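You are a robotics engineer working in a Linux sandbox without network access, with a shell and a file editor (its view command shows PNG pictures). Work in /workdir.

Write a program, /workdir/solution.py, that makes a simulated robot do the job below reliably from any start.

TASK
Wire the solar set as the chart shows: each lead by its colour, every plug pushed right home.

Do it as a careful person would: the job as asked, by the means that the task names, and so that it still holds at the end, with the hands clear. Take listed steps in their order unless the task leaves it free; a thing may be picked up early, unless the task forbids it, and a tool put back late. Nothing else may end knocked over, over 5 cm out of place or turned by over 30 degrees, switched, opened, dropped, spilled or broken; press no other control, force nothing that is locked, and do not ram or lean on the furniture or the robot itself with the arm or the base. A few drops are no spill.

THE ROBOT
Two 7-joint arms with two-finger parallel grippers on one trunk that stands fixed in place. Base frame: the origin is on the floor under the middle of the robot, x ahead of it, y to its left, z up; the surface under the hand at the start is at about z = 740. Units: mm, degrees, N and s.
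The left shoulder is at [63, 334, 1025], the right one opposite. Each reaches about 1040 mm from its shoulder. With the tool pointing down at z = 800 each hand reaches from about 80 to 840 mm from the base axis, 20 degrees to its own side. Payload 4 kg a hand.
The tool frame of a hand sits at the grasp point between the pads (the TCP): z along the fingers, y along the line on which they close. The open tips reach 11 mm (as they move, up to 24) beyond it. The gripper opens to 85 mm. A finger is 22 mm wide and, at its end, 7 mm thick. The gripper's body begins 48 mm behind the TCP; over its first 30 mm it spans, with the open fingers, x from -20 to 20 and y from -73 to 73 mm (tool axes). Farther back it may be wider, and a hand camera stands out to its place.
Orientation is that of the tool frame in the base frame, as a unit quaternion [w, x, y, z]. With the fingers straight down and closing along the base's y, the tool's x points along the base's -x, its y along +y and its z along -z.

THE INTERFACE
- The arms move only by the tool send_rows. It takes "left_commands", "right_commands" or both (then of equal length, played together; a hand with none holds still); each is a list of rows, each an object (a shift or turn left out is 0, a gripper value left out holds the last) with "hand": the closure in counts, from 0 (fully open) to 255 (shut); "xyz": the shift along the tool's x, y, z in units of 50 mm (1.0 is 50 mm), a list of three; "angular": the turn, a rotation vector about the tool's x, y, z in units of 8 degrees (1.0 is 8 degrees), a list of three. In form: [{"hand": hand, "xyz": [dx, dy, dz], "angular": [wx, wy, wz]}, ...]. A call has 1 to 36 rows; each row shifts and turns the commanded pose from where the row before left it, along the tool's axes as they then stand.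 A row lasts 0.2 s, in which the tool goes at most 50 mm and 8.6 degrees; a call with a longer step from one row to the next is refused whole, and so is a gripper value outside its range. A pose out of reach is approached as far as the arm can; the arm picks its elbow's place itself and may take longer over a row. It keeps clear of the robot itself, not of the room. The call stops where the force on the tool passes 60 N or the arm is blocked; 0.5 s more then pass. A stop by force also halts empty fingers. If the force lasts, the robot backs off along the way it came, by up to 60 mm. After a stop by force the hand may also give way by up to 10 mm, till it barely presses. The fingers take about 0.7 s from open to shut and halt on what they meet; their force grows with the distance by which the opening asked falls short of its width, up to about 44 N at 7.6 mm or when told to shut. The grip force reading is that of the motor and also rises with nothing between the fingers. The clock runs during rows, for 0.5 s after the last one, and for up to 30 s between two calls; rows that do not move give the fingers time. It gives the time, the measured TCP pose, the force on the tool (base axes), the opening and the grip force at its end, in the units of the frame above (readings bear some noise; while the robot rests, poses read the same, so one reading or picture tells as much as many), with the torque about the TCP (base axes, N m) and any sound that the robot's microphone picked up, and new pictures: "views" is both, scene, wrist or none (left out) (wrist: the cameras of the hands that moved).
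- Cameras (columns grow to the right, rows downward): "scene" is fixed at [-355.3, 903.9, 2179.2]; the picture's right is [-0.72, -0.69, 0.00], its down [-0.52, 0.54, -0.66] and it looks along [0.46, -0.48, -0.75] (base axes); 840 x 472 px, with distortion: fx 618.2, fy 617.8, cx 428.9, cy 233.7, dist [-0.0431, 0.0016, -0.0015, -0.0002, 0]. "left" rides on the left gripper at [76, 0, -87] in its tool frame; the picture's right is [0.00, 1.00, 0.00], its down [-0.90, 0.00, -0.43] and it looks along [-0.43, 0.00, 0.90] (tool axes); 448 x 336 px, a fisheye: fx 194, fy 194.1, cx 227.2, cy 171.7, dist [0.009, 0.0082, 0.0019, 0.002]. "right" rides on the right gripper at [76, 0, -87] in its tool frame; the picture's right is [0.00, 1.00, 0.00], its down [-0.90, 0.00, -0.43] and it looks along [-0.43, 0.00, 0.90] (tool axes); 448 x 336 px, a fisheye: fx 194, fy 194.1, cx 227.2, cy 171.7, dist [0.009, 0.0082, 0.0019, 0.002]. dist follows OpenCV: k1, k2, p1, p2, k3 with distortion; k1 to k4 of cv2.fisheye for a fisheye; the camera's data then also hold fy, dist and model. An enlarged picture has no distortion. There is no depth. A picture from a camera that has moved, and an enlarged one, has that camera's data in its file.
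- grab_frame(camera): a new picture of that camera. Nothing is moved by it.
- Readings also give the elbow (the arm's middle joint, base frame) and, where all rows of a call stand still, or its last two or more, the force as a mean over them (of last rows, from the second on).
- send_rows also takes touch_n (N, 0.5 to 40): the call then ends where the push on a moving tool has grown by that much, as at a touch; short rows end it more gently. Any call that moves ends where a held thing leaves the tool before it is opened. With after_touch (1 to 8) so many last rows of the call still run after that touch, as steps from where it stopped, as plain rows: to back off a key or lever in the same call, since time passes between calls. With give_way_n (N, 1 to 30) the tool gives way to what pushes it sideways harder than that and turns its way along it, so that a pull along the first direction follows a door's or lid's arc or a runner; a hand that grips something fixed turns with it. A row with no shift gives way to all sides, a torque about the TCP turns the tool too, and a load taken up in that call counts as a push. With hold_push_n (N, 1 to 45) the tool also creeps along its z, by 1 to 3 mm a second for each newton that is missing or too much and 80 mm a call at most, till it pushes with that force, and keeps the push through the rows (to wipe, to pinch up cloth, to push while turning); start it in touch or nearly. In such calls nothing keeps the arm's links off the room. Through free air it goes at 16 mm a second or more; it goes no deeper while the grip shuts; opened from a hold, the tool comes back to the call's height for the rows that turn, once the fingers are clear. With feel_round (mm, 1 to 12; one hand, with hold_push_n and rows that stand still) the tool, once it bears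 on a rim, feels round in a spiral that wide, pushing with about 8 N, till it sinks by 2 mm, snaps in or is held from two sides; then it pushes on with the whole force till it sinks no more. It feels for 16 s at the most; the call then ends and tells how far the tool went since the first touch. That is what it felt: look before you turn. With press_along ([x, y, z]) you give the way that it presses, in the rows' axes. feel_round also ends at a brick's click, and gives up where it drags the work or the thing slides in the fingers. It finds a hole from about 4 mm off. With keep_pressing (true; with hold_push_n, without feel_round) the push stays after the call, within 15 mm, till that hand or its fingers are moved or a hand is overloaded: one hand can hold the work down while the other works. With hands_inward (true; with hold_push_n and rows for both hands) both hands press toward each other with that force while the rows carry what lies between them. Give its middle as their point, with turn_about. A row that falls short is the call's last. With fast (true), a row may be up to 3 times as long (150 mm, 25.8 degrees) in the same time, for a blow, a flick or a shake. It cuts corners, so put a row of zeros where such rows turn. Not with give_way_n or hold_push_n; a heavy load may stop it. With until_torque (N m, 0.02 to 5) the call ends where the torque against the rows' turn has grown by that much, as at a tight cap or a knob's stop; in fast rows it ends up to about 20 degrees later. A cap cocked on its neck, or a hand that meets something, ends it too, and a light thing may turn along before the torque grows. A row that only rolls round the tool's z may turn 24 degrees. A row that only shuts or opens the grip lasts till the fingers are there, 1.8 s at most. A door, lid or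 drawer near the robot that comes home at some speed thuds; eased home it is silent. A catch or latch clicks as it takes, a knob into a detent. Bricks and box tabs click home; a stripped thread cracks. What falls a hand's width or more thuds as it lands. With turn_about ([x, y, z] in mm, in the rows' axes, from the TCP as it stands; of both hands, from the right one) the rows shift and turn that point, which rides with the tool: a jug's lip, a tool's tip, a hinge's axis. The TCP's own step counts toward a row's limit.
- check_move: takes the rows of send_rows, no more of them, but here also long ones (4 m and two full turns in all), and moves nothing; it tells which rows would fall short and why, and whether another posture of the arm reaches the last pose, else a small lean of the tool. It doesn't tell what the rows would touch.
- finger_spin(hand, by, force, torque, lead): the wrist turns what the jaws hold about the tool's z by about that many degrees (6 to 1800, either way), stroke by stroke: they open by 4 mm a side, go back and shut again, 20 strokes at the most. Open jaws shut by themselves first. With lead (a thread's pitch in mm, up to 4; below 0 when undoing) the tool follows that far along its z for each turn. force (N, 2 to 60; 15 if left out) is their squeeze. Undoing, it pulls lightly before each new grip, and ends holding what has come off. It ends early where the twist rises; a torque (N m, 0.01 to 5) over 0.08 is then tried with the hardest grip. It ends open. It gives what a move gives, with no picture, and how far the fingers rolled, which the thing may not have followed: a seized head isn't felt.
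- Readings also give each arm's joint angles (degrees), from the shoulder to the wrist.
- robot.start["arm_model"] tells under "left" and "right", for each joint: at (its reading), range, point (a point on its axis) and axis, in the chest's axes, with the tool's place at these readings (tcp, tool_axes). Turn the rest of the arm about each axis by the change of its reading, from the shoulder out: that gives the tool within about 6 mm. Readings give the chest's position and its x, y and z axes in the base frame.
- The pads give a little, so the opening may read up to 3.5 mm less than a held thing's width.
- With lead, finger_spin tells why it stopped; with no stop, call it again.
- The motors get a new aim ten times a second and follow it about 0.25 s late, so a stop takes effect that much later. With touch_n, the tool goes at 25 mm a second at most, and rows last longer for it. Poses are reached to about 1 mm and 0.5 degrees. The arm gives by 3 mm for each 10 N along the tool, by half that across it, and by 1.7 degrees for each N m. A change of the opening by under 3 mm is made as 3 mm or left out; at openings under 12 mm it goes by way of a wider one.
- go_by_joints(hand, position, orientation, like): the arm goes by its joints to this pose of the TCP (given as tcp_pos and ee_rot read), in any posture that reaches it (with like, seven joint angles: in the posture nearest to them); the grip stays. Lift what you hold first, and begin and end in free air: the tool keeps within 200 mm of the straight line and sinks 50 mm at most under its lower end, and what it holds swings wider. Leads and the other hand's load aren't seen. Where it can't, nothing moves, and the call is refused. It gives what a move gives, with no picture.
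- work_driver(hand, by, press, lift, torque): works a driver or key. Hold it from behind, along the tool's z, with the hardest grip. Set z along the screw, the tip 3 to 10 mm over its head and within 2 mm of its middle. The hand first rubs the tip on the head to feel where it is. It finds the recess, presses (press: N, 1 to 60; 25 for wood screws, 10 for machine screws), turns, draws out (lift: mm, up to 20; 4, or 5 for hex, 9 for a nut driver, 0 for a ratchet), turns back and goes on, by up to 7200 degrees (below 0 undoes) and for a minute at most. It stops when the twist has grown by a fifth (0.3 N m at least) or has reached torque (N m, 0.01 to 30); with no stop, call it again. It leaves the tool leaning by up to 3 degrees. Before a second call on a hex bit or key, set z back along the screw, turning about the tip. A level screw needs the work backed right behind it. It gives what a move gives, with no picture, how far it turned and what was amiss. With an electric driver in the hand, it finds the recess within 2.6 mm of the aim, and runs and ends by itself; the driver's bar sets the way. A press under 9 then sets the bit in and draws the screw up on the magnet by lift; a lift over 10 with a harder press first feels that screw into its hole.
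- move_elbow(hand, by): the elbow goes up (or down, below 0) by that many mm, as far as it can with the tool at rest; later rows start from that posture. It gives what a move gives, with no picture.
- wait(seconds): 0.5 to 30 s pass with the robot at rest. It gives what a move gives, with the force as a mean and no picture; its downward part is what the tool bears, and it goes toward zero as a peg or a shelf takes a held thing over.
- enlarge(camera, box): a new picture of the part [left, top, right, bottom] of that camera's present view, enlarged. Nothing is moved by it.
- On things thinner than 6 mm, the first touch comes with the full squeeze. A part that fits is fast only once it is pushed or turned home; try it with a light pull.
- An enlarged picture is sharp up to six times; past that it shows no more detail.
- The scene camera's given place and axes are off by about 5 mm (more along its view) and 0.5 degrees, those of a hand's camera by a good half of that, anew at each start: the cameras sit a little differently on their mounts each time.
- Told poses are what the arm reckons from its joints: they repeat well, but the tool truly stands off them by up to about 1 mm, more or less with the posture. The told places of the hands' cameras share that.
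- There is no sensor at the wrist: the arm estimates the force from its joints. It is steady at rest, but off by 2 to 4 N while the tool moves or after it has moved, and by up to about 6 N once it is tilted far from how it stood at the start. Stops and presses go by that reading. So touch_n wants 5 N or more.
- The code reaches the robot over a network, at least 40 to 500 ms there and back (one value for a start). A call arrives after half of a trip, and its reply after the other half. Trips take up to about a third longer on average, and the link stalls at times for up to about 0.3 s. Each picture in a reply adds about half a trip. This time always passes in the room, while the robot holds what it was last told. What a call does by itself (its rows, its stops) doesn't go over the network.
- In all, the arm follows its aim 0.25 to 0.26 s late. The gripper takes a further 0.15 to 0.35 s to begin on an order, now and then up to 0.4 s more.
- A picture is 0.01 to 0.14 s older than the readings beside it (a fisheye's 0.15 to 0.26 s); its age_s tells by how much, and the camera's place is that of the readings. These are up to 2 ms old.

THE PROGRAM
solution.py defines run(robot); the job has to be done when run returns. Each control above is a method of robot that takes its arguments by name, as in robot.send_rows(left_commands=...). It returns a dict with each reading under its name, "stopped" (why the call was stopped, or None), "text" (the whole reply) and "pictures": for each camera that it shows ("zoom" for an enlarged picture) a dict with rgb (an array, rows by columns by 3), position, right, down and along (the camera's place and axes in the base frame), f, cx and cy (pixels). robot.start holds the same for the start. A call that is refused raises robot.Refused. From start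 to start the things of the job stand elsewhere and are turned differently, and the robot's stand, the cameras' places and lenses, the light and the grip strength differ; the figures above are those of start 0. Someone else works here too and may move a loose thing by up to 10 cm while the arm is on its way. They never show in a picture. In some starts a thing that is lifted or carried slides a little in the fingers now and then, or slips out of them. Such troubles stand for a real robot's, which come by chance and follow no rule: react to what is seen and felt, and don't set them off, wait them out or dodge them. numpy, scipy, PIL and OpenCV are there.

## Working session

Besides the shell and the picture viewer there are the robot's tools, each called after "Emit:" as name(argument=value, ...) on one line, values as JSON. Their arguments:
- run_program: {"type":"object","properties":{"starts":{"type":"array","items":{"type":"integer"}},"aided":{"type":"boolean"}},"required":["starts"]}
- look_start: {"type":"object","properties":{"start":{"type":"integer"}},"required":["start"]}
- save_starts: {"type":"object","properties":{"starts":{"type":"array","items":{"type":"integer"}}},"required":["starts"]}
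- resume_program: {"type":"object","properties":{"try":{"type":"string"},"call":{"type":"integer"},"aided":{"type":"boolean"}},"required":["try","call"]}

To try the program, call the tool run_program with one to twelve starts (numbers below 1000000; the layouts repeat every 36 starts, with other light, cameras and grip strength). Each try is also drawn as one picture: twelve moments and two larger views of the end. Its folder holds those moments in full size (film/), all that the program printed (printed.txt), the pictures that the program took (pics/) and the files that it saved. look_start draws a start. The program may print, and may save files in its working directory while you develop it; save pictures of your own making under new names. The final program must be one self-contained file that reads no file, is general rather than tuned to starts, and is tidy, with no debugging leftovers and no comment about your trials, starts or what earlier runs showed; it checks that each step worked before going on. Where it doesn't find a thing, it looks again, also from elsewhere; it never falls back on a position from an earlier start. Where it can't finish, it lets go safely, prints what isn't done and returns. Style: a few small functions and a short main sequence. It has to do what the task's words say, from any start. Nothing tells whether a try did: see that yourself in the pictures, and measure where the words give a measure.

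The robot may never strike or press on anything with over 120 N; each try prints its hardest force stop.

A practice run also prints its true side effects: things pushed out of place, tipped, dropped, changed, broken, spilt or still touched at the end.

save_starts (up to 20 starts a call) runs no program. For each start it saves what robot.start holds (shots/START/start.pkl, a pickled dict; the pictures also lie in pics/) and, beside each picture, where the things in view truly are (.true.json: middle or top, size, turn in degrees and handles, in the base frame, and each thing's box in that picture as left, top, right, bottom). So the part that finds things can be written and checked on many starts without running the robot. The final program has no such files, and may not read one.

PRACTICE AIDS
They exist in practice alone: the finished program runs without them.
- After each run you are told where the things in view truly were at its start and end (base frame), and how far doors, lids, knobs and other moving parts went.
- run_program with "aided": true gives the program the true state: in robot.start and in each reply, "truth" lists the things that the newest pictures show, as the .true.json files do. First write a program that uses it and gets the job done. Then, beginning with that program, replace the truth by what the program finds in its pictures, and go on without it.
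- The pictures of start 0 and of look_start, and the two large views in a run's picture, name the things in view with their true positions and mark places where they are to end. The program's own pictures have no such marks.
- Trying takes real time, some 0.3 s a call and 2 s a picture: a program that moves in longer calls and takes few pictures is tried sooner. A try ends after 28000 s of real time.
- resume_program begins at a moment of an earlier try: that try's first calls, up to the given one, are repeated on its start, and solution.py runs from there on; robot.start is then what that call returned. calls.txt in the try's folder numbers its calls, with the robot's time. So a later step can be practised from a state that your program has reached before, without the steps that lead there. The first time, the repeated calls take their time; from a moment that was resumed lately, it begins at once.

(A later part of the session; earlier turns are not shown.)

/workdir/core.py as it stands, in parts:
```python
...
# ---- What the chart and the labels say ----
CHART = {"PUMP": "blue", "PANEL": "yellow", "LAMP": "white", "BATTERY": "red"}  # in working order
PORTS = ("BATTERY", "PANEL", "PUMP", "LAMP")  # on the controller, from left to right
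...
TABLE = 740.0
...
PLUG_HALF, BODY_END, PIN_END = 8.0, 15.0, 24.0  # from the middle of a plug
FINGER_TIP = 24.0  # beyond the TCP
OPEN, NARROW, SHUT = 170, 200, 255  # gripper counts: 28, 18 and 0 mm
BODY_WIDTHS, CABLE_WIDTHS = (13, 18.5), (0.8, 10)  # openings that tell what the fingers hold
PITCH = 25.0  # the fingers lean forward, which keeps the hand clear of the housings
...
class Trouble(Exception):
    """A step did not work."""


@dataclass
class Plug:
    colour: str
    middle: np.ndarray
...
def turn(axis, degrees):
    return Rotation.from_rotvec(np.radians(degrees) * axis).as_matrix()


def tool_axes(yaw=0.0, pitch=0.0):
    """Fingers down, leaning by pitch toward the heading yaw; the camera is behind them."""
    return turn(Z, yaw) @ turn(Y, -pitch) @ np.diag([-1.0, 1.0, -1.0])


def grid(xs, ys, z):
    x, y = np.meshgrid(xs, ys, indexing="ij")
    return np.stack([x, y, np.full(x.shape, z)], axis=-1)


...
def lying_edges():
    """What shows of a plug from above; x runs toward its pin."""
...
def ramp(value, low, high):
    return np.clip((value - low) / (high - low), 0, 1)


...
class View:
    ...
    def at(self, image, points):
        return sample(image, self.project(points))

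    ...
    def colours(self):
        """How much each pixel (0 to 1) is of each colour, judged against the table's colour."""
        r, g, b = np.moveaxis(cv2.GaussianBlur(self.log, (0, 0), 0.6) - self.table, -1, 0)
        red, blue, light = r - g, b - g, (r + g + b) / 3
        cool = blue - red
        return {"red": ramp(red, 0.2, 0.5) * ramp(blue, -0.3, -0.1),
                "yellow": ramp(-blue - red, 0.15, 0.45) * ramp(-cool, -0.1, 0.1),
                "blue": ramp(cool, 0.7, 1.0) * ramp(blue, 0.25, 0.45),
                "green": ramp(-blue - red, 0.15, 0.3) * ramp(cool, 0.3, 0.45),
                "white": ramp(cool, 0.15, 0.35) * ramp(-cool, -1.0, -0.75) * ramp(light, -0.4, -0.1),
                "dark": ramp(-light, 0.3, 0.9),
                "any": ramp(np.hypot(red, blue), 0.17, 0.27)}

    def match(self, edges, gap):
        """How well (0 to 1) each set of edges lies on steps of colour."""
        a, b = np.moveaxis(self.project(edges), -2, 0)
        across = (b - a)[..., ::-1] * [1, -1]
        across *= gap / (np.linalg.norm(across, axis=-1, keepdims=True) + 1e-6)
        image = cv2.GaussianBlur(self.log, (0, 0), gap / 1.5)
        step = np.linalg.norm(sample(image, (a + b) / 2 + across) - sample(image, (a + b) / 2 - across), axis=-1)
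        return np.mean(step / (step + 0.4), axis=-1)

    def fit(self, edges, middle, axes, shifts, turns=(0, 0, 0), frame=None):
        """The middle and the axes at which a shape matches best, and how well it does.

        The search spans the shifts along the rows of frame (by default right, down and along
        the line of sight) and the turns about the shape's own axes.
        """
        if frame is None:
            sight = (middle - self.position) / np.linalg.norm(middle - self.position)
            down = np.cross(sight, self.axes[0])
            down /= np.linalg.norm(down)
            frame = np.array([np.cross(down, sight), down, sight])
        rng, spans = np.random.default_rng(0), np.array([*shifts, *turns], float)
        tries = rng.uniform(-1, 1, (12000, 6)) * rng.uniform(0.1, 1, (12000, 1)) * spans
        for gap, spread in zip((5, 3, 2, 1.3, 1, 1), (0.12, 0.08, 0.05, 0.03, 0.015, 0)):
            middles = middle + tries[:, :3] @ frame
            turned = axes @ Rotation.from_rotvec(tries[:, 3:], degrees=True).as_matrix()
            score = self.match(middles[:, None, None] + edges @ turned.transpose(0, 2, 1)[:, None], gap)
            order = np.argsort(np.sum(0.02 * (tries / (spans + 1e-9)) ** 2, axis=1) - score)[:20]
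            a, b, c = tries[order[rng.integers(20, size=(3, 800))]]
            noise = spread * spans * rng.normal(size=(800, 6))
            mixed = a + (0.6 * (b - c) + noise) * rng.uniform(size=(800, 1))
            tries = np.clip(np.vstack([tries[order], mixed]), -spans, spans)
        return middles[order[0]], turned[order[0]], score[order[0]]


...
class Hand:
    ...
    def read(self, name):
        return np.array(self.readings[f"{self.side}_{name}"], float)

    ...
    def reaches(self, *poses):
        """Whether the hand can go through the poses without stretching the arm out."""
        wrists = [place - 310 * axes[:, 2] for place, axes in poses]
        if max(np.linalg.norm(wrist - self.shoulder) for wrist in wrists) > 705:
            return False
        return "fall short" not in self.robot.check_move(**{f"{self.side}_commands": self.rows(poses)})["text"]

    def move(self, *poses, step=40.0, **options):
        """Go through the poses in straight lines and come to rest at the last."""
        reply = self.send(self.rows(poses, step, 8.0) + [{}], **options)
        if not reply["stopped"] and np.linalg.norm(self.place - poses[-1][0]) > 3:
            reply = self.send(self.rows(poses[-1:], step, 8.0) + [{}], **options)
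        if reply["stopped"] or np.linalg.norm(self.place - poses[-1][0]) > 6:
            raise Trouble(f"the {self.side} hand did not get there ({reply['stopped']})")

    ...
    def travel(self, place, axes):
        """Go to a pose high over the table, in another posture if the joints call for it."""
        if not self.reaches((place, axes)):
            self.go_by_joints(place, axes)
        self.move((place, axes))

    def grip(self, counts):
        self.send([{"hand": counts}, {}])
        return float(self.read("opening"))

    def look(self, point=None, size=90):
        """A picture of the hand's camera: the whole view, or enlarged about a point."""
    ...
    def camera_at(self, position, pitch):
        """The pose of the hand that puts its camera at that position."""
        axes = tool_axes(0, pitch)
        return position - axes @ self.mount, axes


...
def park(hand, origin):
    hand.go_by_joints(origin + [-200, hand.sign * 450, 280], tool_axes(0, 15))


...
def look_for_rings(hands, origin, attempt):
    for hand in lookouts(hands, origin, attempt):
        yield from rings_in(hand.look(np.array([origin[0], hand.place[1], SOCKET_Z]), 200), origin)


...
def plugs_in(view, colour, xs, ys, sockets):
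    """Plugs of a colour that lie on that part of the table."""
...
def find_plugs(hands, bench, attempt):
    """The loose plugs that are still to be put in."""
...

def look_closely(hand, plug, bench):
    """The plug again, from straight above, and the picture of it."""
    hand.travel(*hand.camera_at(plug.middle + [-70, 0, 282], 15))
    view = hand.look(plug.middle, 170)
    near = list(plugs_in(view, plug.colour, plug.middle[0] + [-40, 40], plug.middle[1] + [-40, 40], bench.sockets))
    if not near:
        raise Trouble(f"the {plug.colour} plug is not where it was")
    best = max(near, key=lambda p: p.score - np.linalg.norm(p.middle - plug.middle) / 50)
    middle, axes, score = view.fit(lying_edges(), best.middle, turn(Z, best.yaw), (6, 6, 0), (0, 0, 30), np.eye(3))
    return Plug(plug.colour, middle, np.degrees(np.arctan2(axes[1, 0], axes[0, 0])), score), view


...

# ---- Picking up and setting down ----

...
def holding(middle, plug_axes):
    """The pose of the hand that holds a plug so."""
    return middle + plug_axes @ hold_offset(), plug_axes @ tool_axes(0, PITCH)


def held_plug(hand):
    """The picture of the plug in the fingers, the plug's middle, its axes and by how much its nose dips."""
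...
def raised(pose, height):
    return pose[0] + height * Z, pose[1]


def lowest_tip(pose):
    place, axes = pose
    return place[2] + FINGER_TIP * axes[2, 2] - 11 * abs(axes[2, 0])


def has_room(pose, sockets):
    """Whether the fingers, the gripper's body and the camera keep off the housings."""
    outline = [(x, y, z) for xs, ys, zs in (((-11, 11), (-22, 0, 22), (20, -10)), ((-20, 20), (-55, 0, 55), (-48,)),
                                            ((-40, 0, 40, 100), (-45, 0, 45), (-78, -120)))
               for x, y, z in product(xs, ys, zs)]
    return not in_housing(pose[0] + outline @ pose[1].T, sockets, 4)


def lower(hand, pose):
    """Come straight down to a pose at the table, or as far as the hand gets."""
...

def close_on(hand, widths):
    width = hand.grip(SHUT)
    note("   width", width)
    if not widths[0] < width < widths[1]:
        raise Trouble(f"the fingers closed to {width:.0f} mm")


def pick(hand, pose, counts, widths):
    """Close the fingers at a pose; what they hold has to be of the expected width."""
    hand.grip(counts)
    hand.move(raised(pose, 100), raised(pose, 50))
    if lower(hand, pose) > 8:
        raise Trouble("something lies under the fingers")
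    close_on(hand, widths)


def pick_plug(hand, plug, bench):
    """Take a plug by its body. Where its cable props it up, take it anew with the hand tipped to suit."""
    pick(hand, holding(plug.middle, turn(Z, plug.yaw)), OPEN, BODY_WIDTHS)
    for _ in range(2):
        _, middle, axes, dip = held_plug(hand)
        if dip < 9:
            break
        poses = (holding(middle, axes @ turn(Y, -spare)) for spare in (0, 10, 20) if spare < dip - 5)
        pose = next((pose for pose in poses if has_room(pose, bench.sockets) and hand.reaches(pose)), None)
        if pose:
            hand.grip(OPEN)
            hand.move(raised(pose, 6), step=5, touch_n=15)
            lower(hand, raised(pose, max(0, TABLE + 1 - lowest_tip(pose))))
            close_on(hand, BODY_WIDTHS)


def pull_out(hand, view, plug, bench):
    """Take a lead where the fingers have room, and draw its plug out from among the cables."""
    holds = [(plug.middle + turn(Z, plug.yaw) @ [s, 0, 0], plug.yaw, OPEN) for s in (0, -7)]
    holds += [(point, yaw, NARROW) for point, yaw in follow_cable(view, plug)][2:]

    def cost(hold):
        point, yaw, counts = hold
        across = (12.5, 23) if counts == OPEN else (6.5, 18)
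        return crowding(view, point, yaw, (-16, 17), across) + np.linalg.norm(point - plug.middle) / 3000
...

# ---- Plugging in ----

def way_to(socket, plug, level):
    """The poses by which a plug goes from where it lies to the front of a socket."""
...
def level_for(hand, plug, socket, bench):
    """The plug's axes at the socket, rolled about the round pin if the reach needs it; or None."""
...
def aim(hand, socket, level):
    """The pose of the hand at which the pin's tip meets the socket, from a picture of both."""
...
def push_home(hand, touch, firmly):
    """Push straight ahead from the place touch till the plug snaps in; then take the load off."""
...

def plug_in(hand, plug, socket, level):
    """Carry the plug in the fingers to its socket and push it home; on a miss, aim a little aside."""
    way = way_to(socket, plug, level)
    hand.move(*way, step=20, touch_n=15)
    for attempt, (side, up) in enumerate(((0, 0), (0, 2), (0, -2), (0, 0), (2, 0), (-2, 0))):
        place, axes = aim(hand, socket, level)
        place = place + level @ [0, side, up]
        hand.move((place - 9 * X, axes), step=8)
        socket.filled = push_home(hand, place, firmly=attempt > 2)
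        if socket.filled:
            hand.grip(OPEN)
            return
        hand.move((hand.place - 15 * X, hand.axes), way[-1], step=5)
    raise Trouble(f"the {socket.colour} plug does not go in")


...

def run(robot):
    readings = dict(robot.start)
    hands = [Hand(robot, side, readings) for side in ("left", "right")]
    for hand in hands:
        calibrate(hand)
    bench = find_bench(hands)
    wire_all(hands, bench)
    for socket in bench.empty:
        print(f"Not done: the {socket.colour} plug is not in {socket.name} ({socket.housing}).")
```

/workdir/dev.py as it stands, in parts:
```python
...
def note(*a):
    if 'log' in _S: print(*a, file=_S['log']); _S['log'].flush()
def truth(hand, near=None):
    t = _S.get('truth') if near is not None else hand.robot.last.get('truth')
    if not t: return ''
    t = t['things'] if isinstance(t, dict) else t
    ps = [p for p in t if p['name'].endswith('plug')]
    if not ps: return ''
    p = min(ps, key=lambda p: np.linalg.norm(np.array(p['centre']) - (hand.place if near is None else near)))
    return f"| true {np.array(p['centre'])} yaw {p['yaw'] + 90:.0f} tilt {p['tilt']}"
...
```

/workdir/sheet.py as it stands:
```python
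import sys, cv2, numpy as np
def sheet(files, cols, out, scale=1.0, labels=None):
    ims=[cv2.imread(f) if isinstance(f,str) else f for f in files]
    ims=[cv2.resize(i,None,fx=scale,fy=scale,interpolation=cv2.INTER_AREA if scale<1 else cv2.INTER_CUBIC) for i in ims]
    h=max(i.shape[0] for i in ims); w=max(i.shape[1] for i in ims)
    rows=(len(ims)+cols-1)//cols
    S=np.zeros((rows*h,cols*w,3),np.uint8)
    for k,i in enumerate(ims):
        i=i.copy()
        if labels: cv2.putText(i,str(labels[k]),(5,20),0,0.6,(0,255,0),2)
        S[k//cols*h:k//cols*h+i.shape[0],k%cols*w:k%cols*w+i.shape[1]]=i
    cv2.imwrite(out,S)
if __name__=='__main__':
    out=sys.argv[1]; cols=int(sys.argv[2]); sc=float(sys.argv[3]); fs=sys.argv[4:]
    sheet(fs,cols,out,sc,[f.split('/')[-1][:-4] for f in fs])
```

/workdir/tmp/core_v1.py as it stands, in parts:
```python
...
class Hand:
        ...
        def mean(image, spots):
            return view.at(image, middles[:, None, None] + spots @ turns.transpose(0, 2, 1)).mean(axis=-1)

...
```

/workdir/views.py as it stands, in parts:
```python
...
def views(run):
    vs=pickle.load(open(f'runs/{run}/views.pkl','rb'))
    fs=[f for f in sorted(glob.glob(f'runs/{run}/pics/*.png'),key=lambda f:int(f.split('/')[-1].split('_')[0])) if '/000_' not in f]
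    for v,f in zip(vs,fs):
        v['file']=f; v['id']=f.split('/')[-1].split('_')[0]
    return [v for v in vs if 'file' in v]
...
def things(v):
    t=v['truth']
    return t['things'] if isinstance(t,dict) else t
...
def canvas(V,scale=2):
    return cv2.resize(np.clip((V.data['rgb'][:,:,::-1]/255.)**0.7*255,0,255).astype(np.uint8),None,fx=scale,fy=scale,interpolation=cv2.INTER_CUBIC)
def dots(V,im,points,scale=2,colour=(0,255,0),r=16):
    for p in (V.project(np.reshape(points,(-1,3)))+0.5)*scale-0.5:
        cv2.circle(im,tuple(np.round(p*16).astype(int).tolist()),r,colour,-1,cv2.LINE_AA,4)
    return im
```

```bash
cd /workdir && python - <<'E'
s=open('core.py').read()
s=s.replace('order = np.argsort(np.sum(0.02 * (tries / (spans + 1e-9)) ** 2, axis=1) - score)[:20]','order = np.argsort(0.02 * np.sum((tries / (spans + 1e-9)) ** 2, axis=1) - score)[:20]')
s=s.replace('''CHART = {"PUMP": "blue", "PANEL": "yellow", "LAMP"''','''CHART = {"PANEL": "yellow", "PUMP": "blue", "LAMP"''')
s=s.replace('(13, 18.5), (0.8, 10)','(14, 16.25), (0.8, 5)')
s=s.replace('''    """A step did not work."""
''','''    """A step did not work."""


class Tangle(Trouble):
    """A step did not work because a cable was in the way."""
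''')
a=s.index('        cool = blue - red'); b=s.index('    def match(')
s=s[:a]+'''        cool = blue - red
        deep_blue = ramp(cool, 0.7, 1.0) * ramp(blue, 0.25, 0.45)
        pale = ramp(cool, 0.15, 0.35) * ramp(-cool, -1.0, -0.75) * ramp(light, -0.4, -0.1)
        return {"red": ramp(red, 0.2, 0.5) * ramp(blue, -0.3, -0.1),
                "yellow": ramp(-blue - red, 0.15, 0.45) * ramp(-cool, -0.1, 0.1),
                "blue": deep_blue,
                "green": ramp(-blue - red, 0.15, 0.3) * ramp(cool, 0.3, 0.45),
                "white": pale * (1 - cv2.dilate(deep_blue, np.ones((5, 5)))),  # blue things have pale fringes
                "dark": ramp(-light, 0.3, 0.9)}

    def other_leads(self, colour):
        return np.max([self.colours[other] for other in CHART.values() if other != colour], axis=0)

'''+s[b:]

a=s.index('def look_closely'); b=s.index('# ---- Picking up')
s=s[:a]+'''def look_down(hand, point):
    hand.travel(*hand.camera_at(np.array([point[0] - 70, point[1], TABLE + 290]), 15))
    return hand.look(point, 190)


def look_closely(hand, plug, bench):
    """The plug again, from straight above, and the picture of it."""
    view = look_down(hand, plug.middle - turn(Z, plug.yaw) @ X * 15)
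    near = list(plugs_in(view, plug.colour, plug.middle[0] + [-40, 40], plug.middle[1] + [-40, 40], bench.sockets))
    if not near:
        raise Trouble(f"the {plug.colour} plug is not where it was")
    best = max(near, key=lambda p: p.score - np.linalg.norm(p.middle - plug.middle) / 50)
    middle, axes, score = view.fit(lying_edges(), best.middle, turn(Z, best.yaw), (6, 6, 0), (0, 0, 30), np.eye(3))
    return Plug(plug.colour, middle, np.degrees(np.arctan2(axes[1, 0], axes[0, 0])), score), view


def crowding(view, image, point, yaw, along, across):
    """How much (0 to 1) of the strips on both sides of a point is taken up by what the image marks."""
    strips = grid(np.arange(*along), np.concatenate([np.arange(*across), -np.arange(*across)]), 0)
    return view.at(image, point + strips @ turn(Z, yaw).T).mean()


def follow_lead(view, plug, length):
    """Stations along a lead from its plug's middle on, as (point, heading to the plug, under another lead)."""
    own, others = cv2.GaussianBlur(view.colours[plug.colour], (0, 0), 1.2), view.other_leads(plug.colour)
    likely, ahead = np.maximum(own, 0.4 * others), np.arange(2, 19.0)
    point, yaw, stations = plug.middle, plug.yaw, []
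    for way in np.arange(0, length, STATION):
        passed = point + np.arange(0, 10 if way == 0 else STATION)[:, None] * (turn(Z, yaw) @ X)
        stations.append((point, yaw, view.at(others * (1 - own), passed).max() > 0.5))
        if way >= PIN_END:
            yaws = yaw + np.arange(-30, 31, 3)
            backs = np.array([turn(Z, option) @ -X for option in yaws])
            score = view.at(likely, point + ahead[:, None, None] * backs).mean(axis=0) - abs(yaws - yaw) / 300
            if score.max() < 0.25:
                break
            yaw = yaws[score.argmax()]
        point = point - turn(Z, yaw) @ X * STATION - Z * (point[2] > TABLE + 4) / 2
    return stations


def is_free(view, plug):
    """Whether no other lead lies where the fingers go, or across the plug or the cable near it."""
    crowd = crowding(view, view.other_leads(plug.colour), plug.middle, plug.yaw, (-15, 12), (9, 22))
    under = [i * STATION for i, (_, _, under) in enumerate(follow_lead(view, plug, 100)) if under]
    note("   crowd", round(crowd, 3), "under", under)
    return crowd < 0.04 and not under


def clear_spot(hand, bench, colour, near, least_x):
    """A bare place on the table about a point, within the hand's half and the middle."""
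    others = [view.other_leads(colour) for view in bench.views]

    def cost(spot):
        view, image = min(zip(bench.views, others), key=lambda pair: abs(pair[0].position[1] - spot[1]))
        busy = crowding(view, image, spot, 0, (-36, 36, 2), (1, 36, 2))
        return busy + crowding(view, image, spot, 0, (-90, -36, 2), (1, 16, 2)) / 5 + np.linalg.norm(spot - near) / 6000

    xs = np.arange(bench.origin[0] - 80, max(least_x, bench.origin[0] - 200), -10)
    spots = grid(xs if len(xs) else [bench.origin[0] - 80], near[1] + np.arange(-160, 161, 10), TABLE + PLUG_HALF)
    return min(spots.reshape(-1, 3), key=lambda spot: cost(spot) + (hand.sign * spot[1] < -150))


'''+s[b:]
s=s.replace('''FINGER_TIP = 24.0''','''STATION = 5  # the step in which a cable is followed
FINGER_TIP = 24.0''')

a=s.index('def close_on'); b=s.index('# ---- Plugging in')
s=s[:a]+'''def close_on(hand, widths):
    width = hand.grip(SHUT)
    note("   width", width)
    if not widths[0] < width < widths[1]:
        raise (Tangle if width > widths[0] else Trouble)(f"the fingers closed to {width:.1f} mm")


def pick(hand, pose, counts, widths):
    """Close the fingers at a pose; what they hold has to be of the expected width."""
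    hand.grip(counts)
    hand.move(raised(pose, 100), raised(pose, 50))
    if lower(hand, pose) > 6:
        raise Tangle("something lies under the fingers")
    close_on(hand, widths)


def pick_plug(hand, plug, bench):
    """Take a plug by its body. Where its cable props it up, take it anew with the hand tipped to suit."""
    pick(hand, holding(plug.middle, turn(Z, plug.yaw)), OPEN, BODY_WIDTHS)
    for _ in range(3):
        _, middle, axes, dip = held_plug(hand)
        if -10 < dip < 12:
            return
        poses = (holding(middle, axes @ turn(Y, -spare)) for spare in (0, 8))
        pose = next((pose for pose in poses if has_room(pose, bench.sockets) and hand.reaches(pose)), None)
        if pose:
            hand.grip(OPEN)
            pose = raised(pose, max(0, TABLE + 1 - lowest_tip(pose)))
            hand.move(raised(pose, 6), step=5, touch_n=15)
            lower(hand, pose)
            close_on(hand, BODY_WIDTHS)
    raise Tangle(f"the {plug.colour} plug stands askew")


def holds_on(view, plug, skip):
    """Places to take a lead by, the best first: near the plug, but beyond the leads that lie on it."""
    stations = follow_lead(view, plug, 240)
    leads = np.maximum(view.other_leads(plug.colour), view.colours[plug.colour] / 2)
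    holds = []
    for i, (point, yaw, _) in enumerate(stations):
        way = i * STATION
        if skip <= way < 10 or way >= max(skip, 40):
            crowd = crowding(view, leads, point, yaw, (-16, 17), (12.5, 23) if way < 10 else (6.5, 18))
            under = [under for _, _, under in stations]
            cost = crowd + way / 3000 + 0.5 * any(under[max(i - 4, 0):i + 4]) + 0.2 * any(under[i:i + 20])
            holds.append((cost, way, point, yaw))
    return [hold[1:] for hold in sorted(holds, key=lambda hold: hold[0])]


def pull_out(hand, plug, bench, skip):
    """Take a lead where the fingers have room, and draw its plug out from under the other cables."""
    view = look_down(hand, plug.middle - turn(Z, plug.yaw) @ X * 70)
    for (way, point, yaw), flip in product(holds_on(view, plug, skip)[:8], (0, 180)):
        pose = np.array([*point[:2], TABLE + FINGER_TIP + 0.5]), tool_axes(yaw + flip)
        drawn = pose[0] + turn(Z, yaw) @ [-way - 30, 0, 45]
        drawn[0] = min(drawn[0], max(point[0], bench.origin[0] - 70))
        if has_room(pose, bench.sockets) and hand.reaches(raised(pose, 100), pose, (drawn, pose[1])):
            note("   pull", point, round(yaw), flip, "way", way)
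            pick(hand, pose, *((OPEN, BODY_WIDTHS) if way < 10 else (NARROW, CABLE_WIDTHS)))
            carry(hand, pose, (drawn, pose[1]), raised((drawn, pose[1]), 45 + way / 2))
            return pose
    raise Trouble(f"the {hand.side} hand finds no hold on the {plug.colour} lead")


def carry(hand, grasp, *poses):
    """Take a lead through the poses. If it catches, bring it back to where it was grasped."""
    try:
        hand.move(*poses, step=20, touch_n=12)
    except Trouble as trouble:
        if hand.read("opening") < CABLE_WIDTHS[0] or "leave" in str(trouble) or "left the" in str(trouble):
            raise
        put_back(hand, grasp)
        raise Tangle("the lead has caught on something") from trouble


def put_back(hand, grasp):
    hand.move(raised(grasp, np.clip(hand.place[2] - grasp[0][2], 10, 90)), step=20, touch_n=20)
    lower(hand, raised(grasp, 1))


def set_down(hand, plug, grasp, bench, near):
    """Lay the plug that was taken up at the pose grasp on a bare spot, pointing roughly ahead."""
    free = np.linalg.norm(grasp[0] - plug.middle)
    for limit in (30, 60, 120, 180):
        yaw = np.clip(plug.yaw, -limit, limit)
        swing = turn(Z, yaw - plug.yaw)
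        offset = swing @ (grasp[0] - plug.middle)
        spot = clear_spot(hand, bench, plug.colour, near, bench.origin[0] - 240 - offset[0])
        pose = spot + offset + 2 * Z, swing @ grasp[1]
        ahead = pose[0] + turn(Z, yaw) @ [free / 3, 0, 80 + free / 2], pose[1]
        if has_room(pose, bench.sockets) and hand.reaches(ahead, pose):
            note("   set down", spot, round(yaw))
            carry(hand, grasp, ahead)
            lower(hand, pose)
            return
    put_back(hand, grasp)
    raise Trouble(f"the {hand.side} hand can't lay the {plug.colour} plug down")


def let_go(hand, bench):
    """Open the fingers, near the table if they hold something, and withdraw the hand."""
    if hand.read("grip_force") > 10 and hand.read("opening") > CABLE_WIDTHS[0] and hand.place[2] > TABLE + 45:
        lower(hand, (np.array([*hand.place[:2], TABLE + 35]), hand.axes))
    hand.grip(OPEN)
    up = hand.place - 60 * hand.axes[:, 2]
    hand.move((up, hand.axes), (np.array([min(up[0], bench.origin[0] - 150), up[1], TABLE + 260]), hand.axes))
    park(hand, bench.origin)


'''+s[b:]

a=s.index('def plug_in('); b=s.index('def run(')
s=s[:a]+'''def plug_in(hand, socket, level):
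    """Push the plug in the fingers into the socket before it; after a miss, aim a little aside."""
    before = hand.place, hand.axes
    for attempt, (side, up) in enumerate(((0, 0), (0, 2), (0, -2), (0, 0), (2, 0), (-2, 0))):
        place, axes = aim(hand, socket, level)
        place = place + level @ [0, side, up]
        hand.move((place - 9 * X, axes), step=8)
        if push_home(hand, place, firmly=attempt > 2):
            socket.filled = True
            return
        hand.move((hand.place - 15 * X, hand.axes), before, step=5)
    raise Trouble(f"the {socket.colour} plug does not go in")


# ---- The job ----

def next_job(plugs, bench, other_end):
    """The next plug and its socket: lead by lead, and as a rule first the end that has farther to go."""
    for colour in CHART.values():
        ends = [plug for plug in plugs if plug.colour == colour]
        empty = sorted((s for s in bench.empty if s.colour == colour), key=lambda s: s.housing == "CONTROLLER")
        if ends:
            ends.sort(key=lambda plug: abs(plug.middle[1] - empty[0].place[1]))
            return (ends[1], empty[1]) if other_end and len(ends) > 1 else (ends[0], empty[0])
    raise Trouble("no loose plug is in sight")


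def choose_hand(hands, plug, socket, bench):
    """The nearer hand that can do the whole move, or else the one nearer to the plug."""
    ranked = sorted(hands, key=lambda hand: -hand.sign * (plug.middle[1] + socket.place[1]))
    able = (hand for hand in ranked if level_for(hand, plug, socket, bench) is not None)
    return next(able, max(hands, key=lambda hand: hand.sign * plug.middle[1]))


def wire(hand, plug, socket, bench, level):
    """Take a plug to its socket and push it home, or else put it back."""
    pick_plug(hand, plug, bench)
    grasp, way = (hand.place, hand.axes), way_to(socket, plug, level)
    carry(hand, grasp, *way)
    try:
        plug_in(hand, socket, level)
    except Trouble:
        if hand.read("opening") > BODY_WIDTHS[0]:
            hand.move((hand.place - 15 * X, hand.axes), *way[:1:-1], step=20)
            put_back(hand, grasp)
        raise
    hand.grip(OPEN)


def work_on(hand, plug, socket, bench, tangled, setbacks):
    """Put a plug into its socket if it lies free and in reach; else lay it where it does."""
    plug, view = look_closely(hand, plug, bench)
    level = level_for(hand, plug, socket, bench)
    note("   close", plug.middle, round(plug.yaw), round(plug.score, 2), "level", level is not None and round(level[2, 1], 2), truth(hand, plug.middle))
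    if level is not None and not tangled and (is_free(view, plug) or setbacks % 4 == 3):
        wire(hand, plug, socket, bench, level)
    else:
        grasp = pull_out(hand, plug, bench, skip=60 if tangled else 0)
        across = np.clip(plug.middle[1], socket.place[1] - 200, socket.place[1] + 200)
        set_down(hand, plug, grasp, bench, np.array([bench.origin[0] - 130, np.clip(across, -100, 100), TABLE]))
        hand.grip(OPEN)


def check_sockets(hands, bench):
    """A socket whose hole shows has lost its plug."""
    for place, _ in look_for_rings(hands, bench.origin, 0):
        for socket in bench.sockets:
            if np.linalg.norm(place - socket.place) < 8:
                note("   LOST" * socket.filled, socket.name * socket.filled, socket.housing * socket.filled)
                socket.filled = False


def wire_all(hands, bench):
    setbacks, tangles, tangled = 0, 0, False
    while bench.empty and setbacks < 10:
        hand, to_do, was_tangled, tangled = None, len(bench.empty), tangled, False
        try:
            plugs = find_plugs(hands, bench, setbacks)
            note("PLUGS", [(p.colour[0], *p.middle[:2].round().astype(int).tolist(), int(p.yaw), round(float(p.score), 2)) for p in plugs])
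            plug, socket = next_job(plugs, bench, other_end=tangles % 4 > 1)
            hand = choose_hand(hands, plug, socket, bench)
            note("JOB", hand.side, plug.colour, plug.middle, socket.name, socket.housing, hand.readings["t"], "call", hand.robot.n)
            work_on(hand, plug, socket, bench, was_tangled, setbacks)
        except Trouble as trouble:
            note("   TROUBLE", trouble)
            tangled = isinstance(trouble, Tangle)
        if hand:
            let_go(hand, bench)
        setbacks, tangles = (0, 0) if len(bench.empty) < to_do else (setbacks + 1, tangles + tangled)
        if tangled or not bench.empty:
            check_sockets(hands, bench)


'''+s[b:]
open('core.py','w').write(s)
E
cat > tmp/t15.py <<'E'
import sys,time,glob; sys.path.insert(0,'/workdir')
from views import *
from sheet import sheet
ims=[];ls=[]
runs=[r.split('/')[1] for p in sys.argv[1:] for r in sorted(glob.glob(f'runs/{p}*'))]
for run in runs:
    for v in views(run):
        if v['who']!='look_closely': continue
        V=view(v); c=V.position+[70,0,-282]
        t=min([t for t in things(v) if t['name'].endswith('plug')],key=lambda t:np.linalg.norm(t['centre']-c))
        col=t['name'].split()[0]
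        p=Plug(col,np.array([*t['centre'][:2],748.]),t['yaw']+90,1)
        st=follow_lead(V,p,240); free=is_free(V,p)
        if free and V.at(V.other_leads(col),p.middle+grid(np.arange(-60,30),np.arange(-40,40),0)).mean()<0.005: continue
        im=canvas(V,1)
        for q,_,u in st: dots(V,im,[q],1,(255,0,255) if u else (0,255,0),40 if u else 16)
        h=holds_on(V,p,0)
        if h and not free: dots(V,im,[h[0][1]],1,(0,0,0),70)
        ims.append(im); ls.append(f"{run[-1]}:{v['n']} {'free' if free else 'PULL'}")
print(len(ims)); sheet(ims[:30],6,'tmp/a.png',0.62,ls)
E
python tmp/t15.py 018
```

```text
32
```

View /workdir/tmp/a.png

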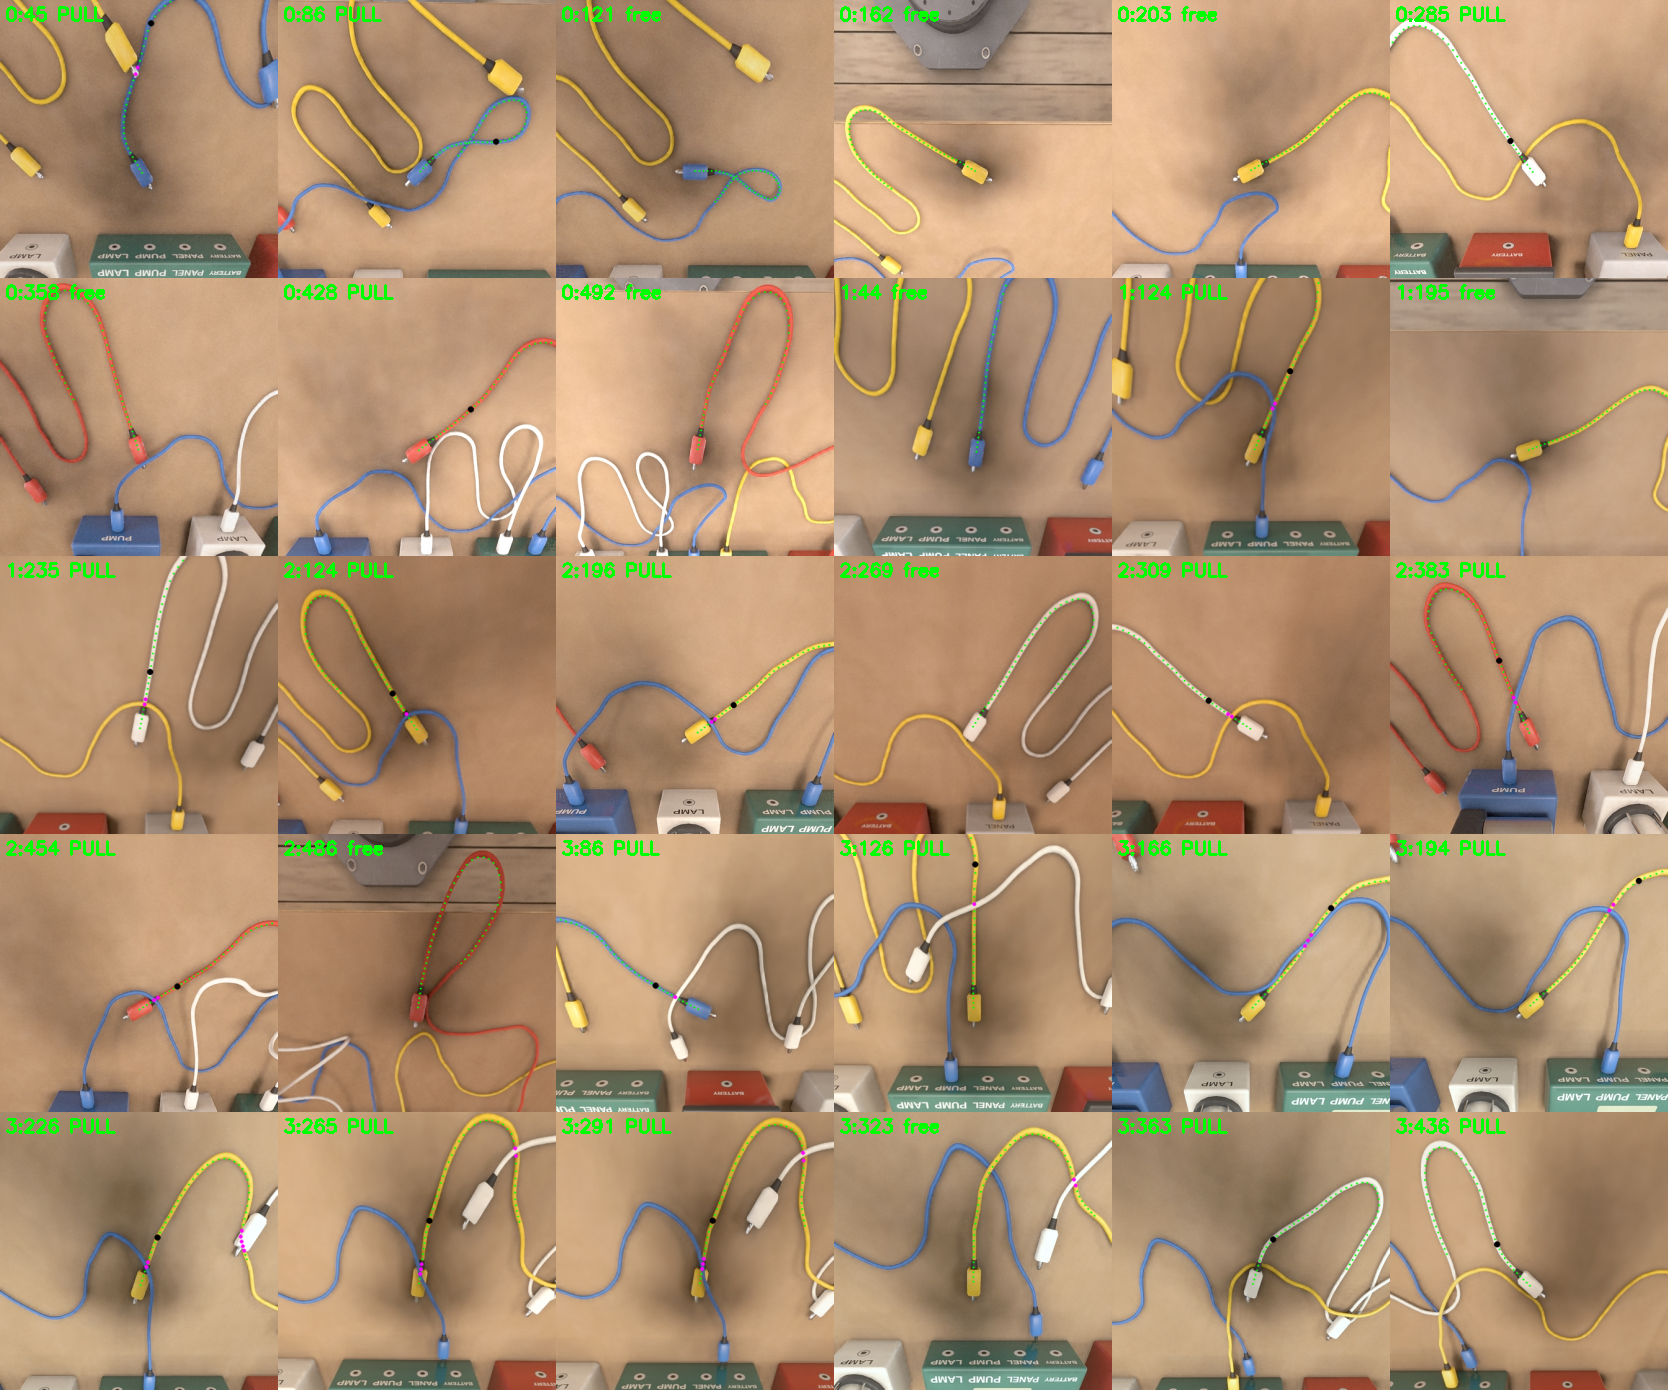

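```bash
cd /workdir && sed -i 's/ or "leave" in str(trouble) or "left the" in str(trouble):/:/' core.py && python -m pyflakes core.py 2>/dev/null | grep -v -E "note|truth"; cat core.py dev.py > solution.py && python -c "import solution" && cp core.py tmp/core_v2.py
```

```text
(no output)
```

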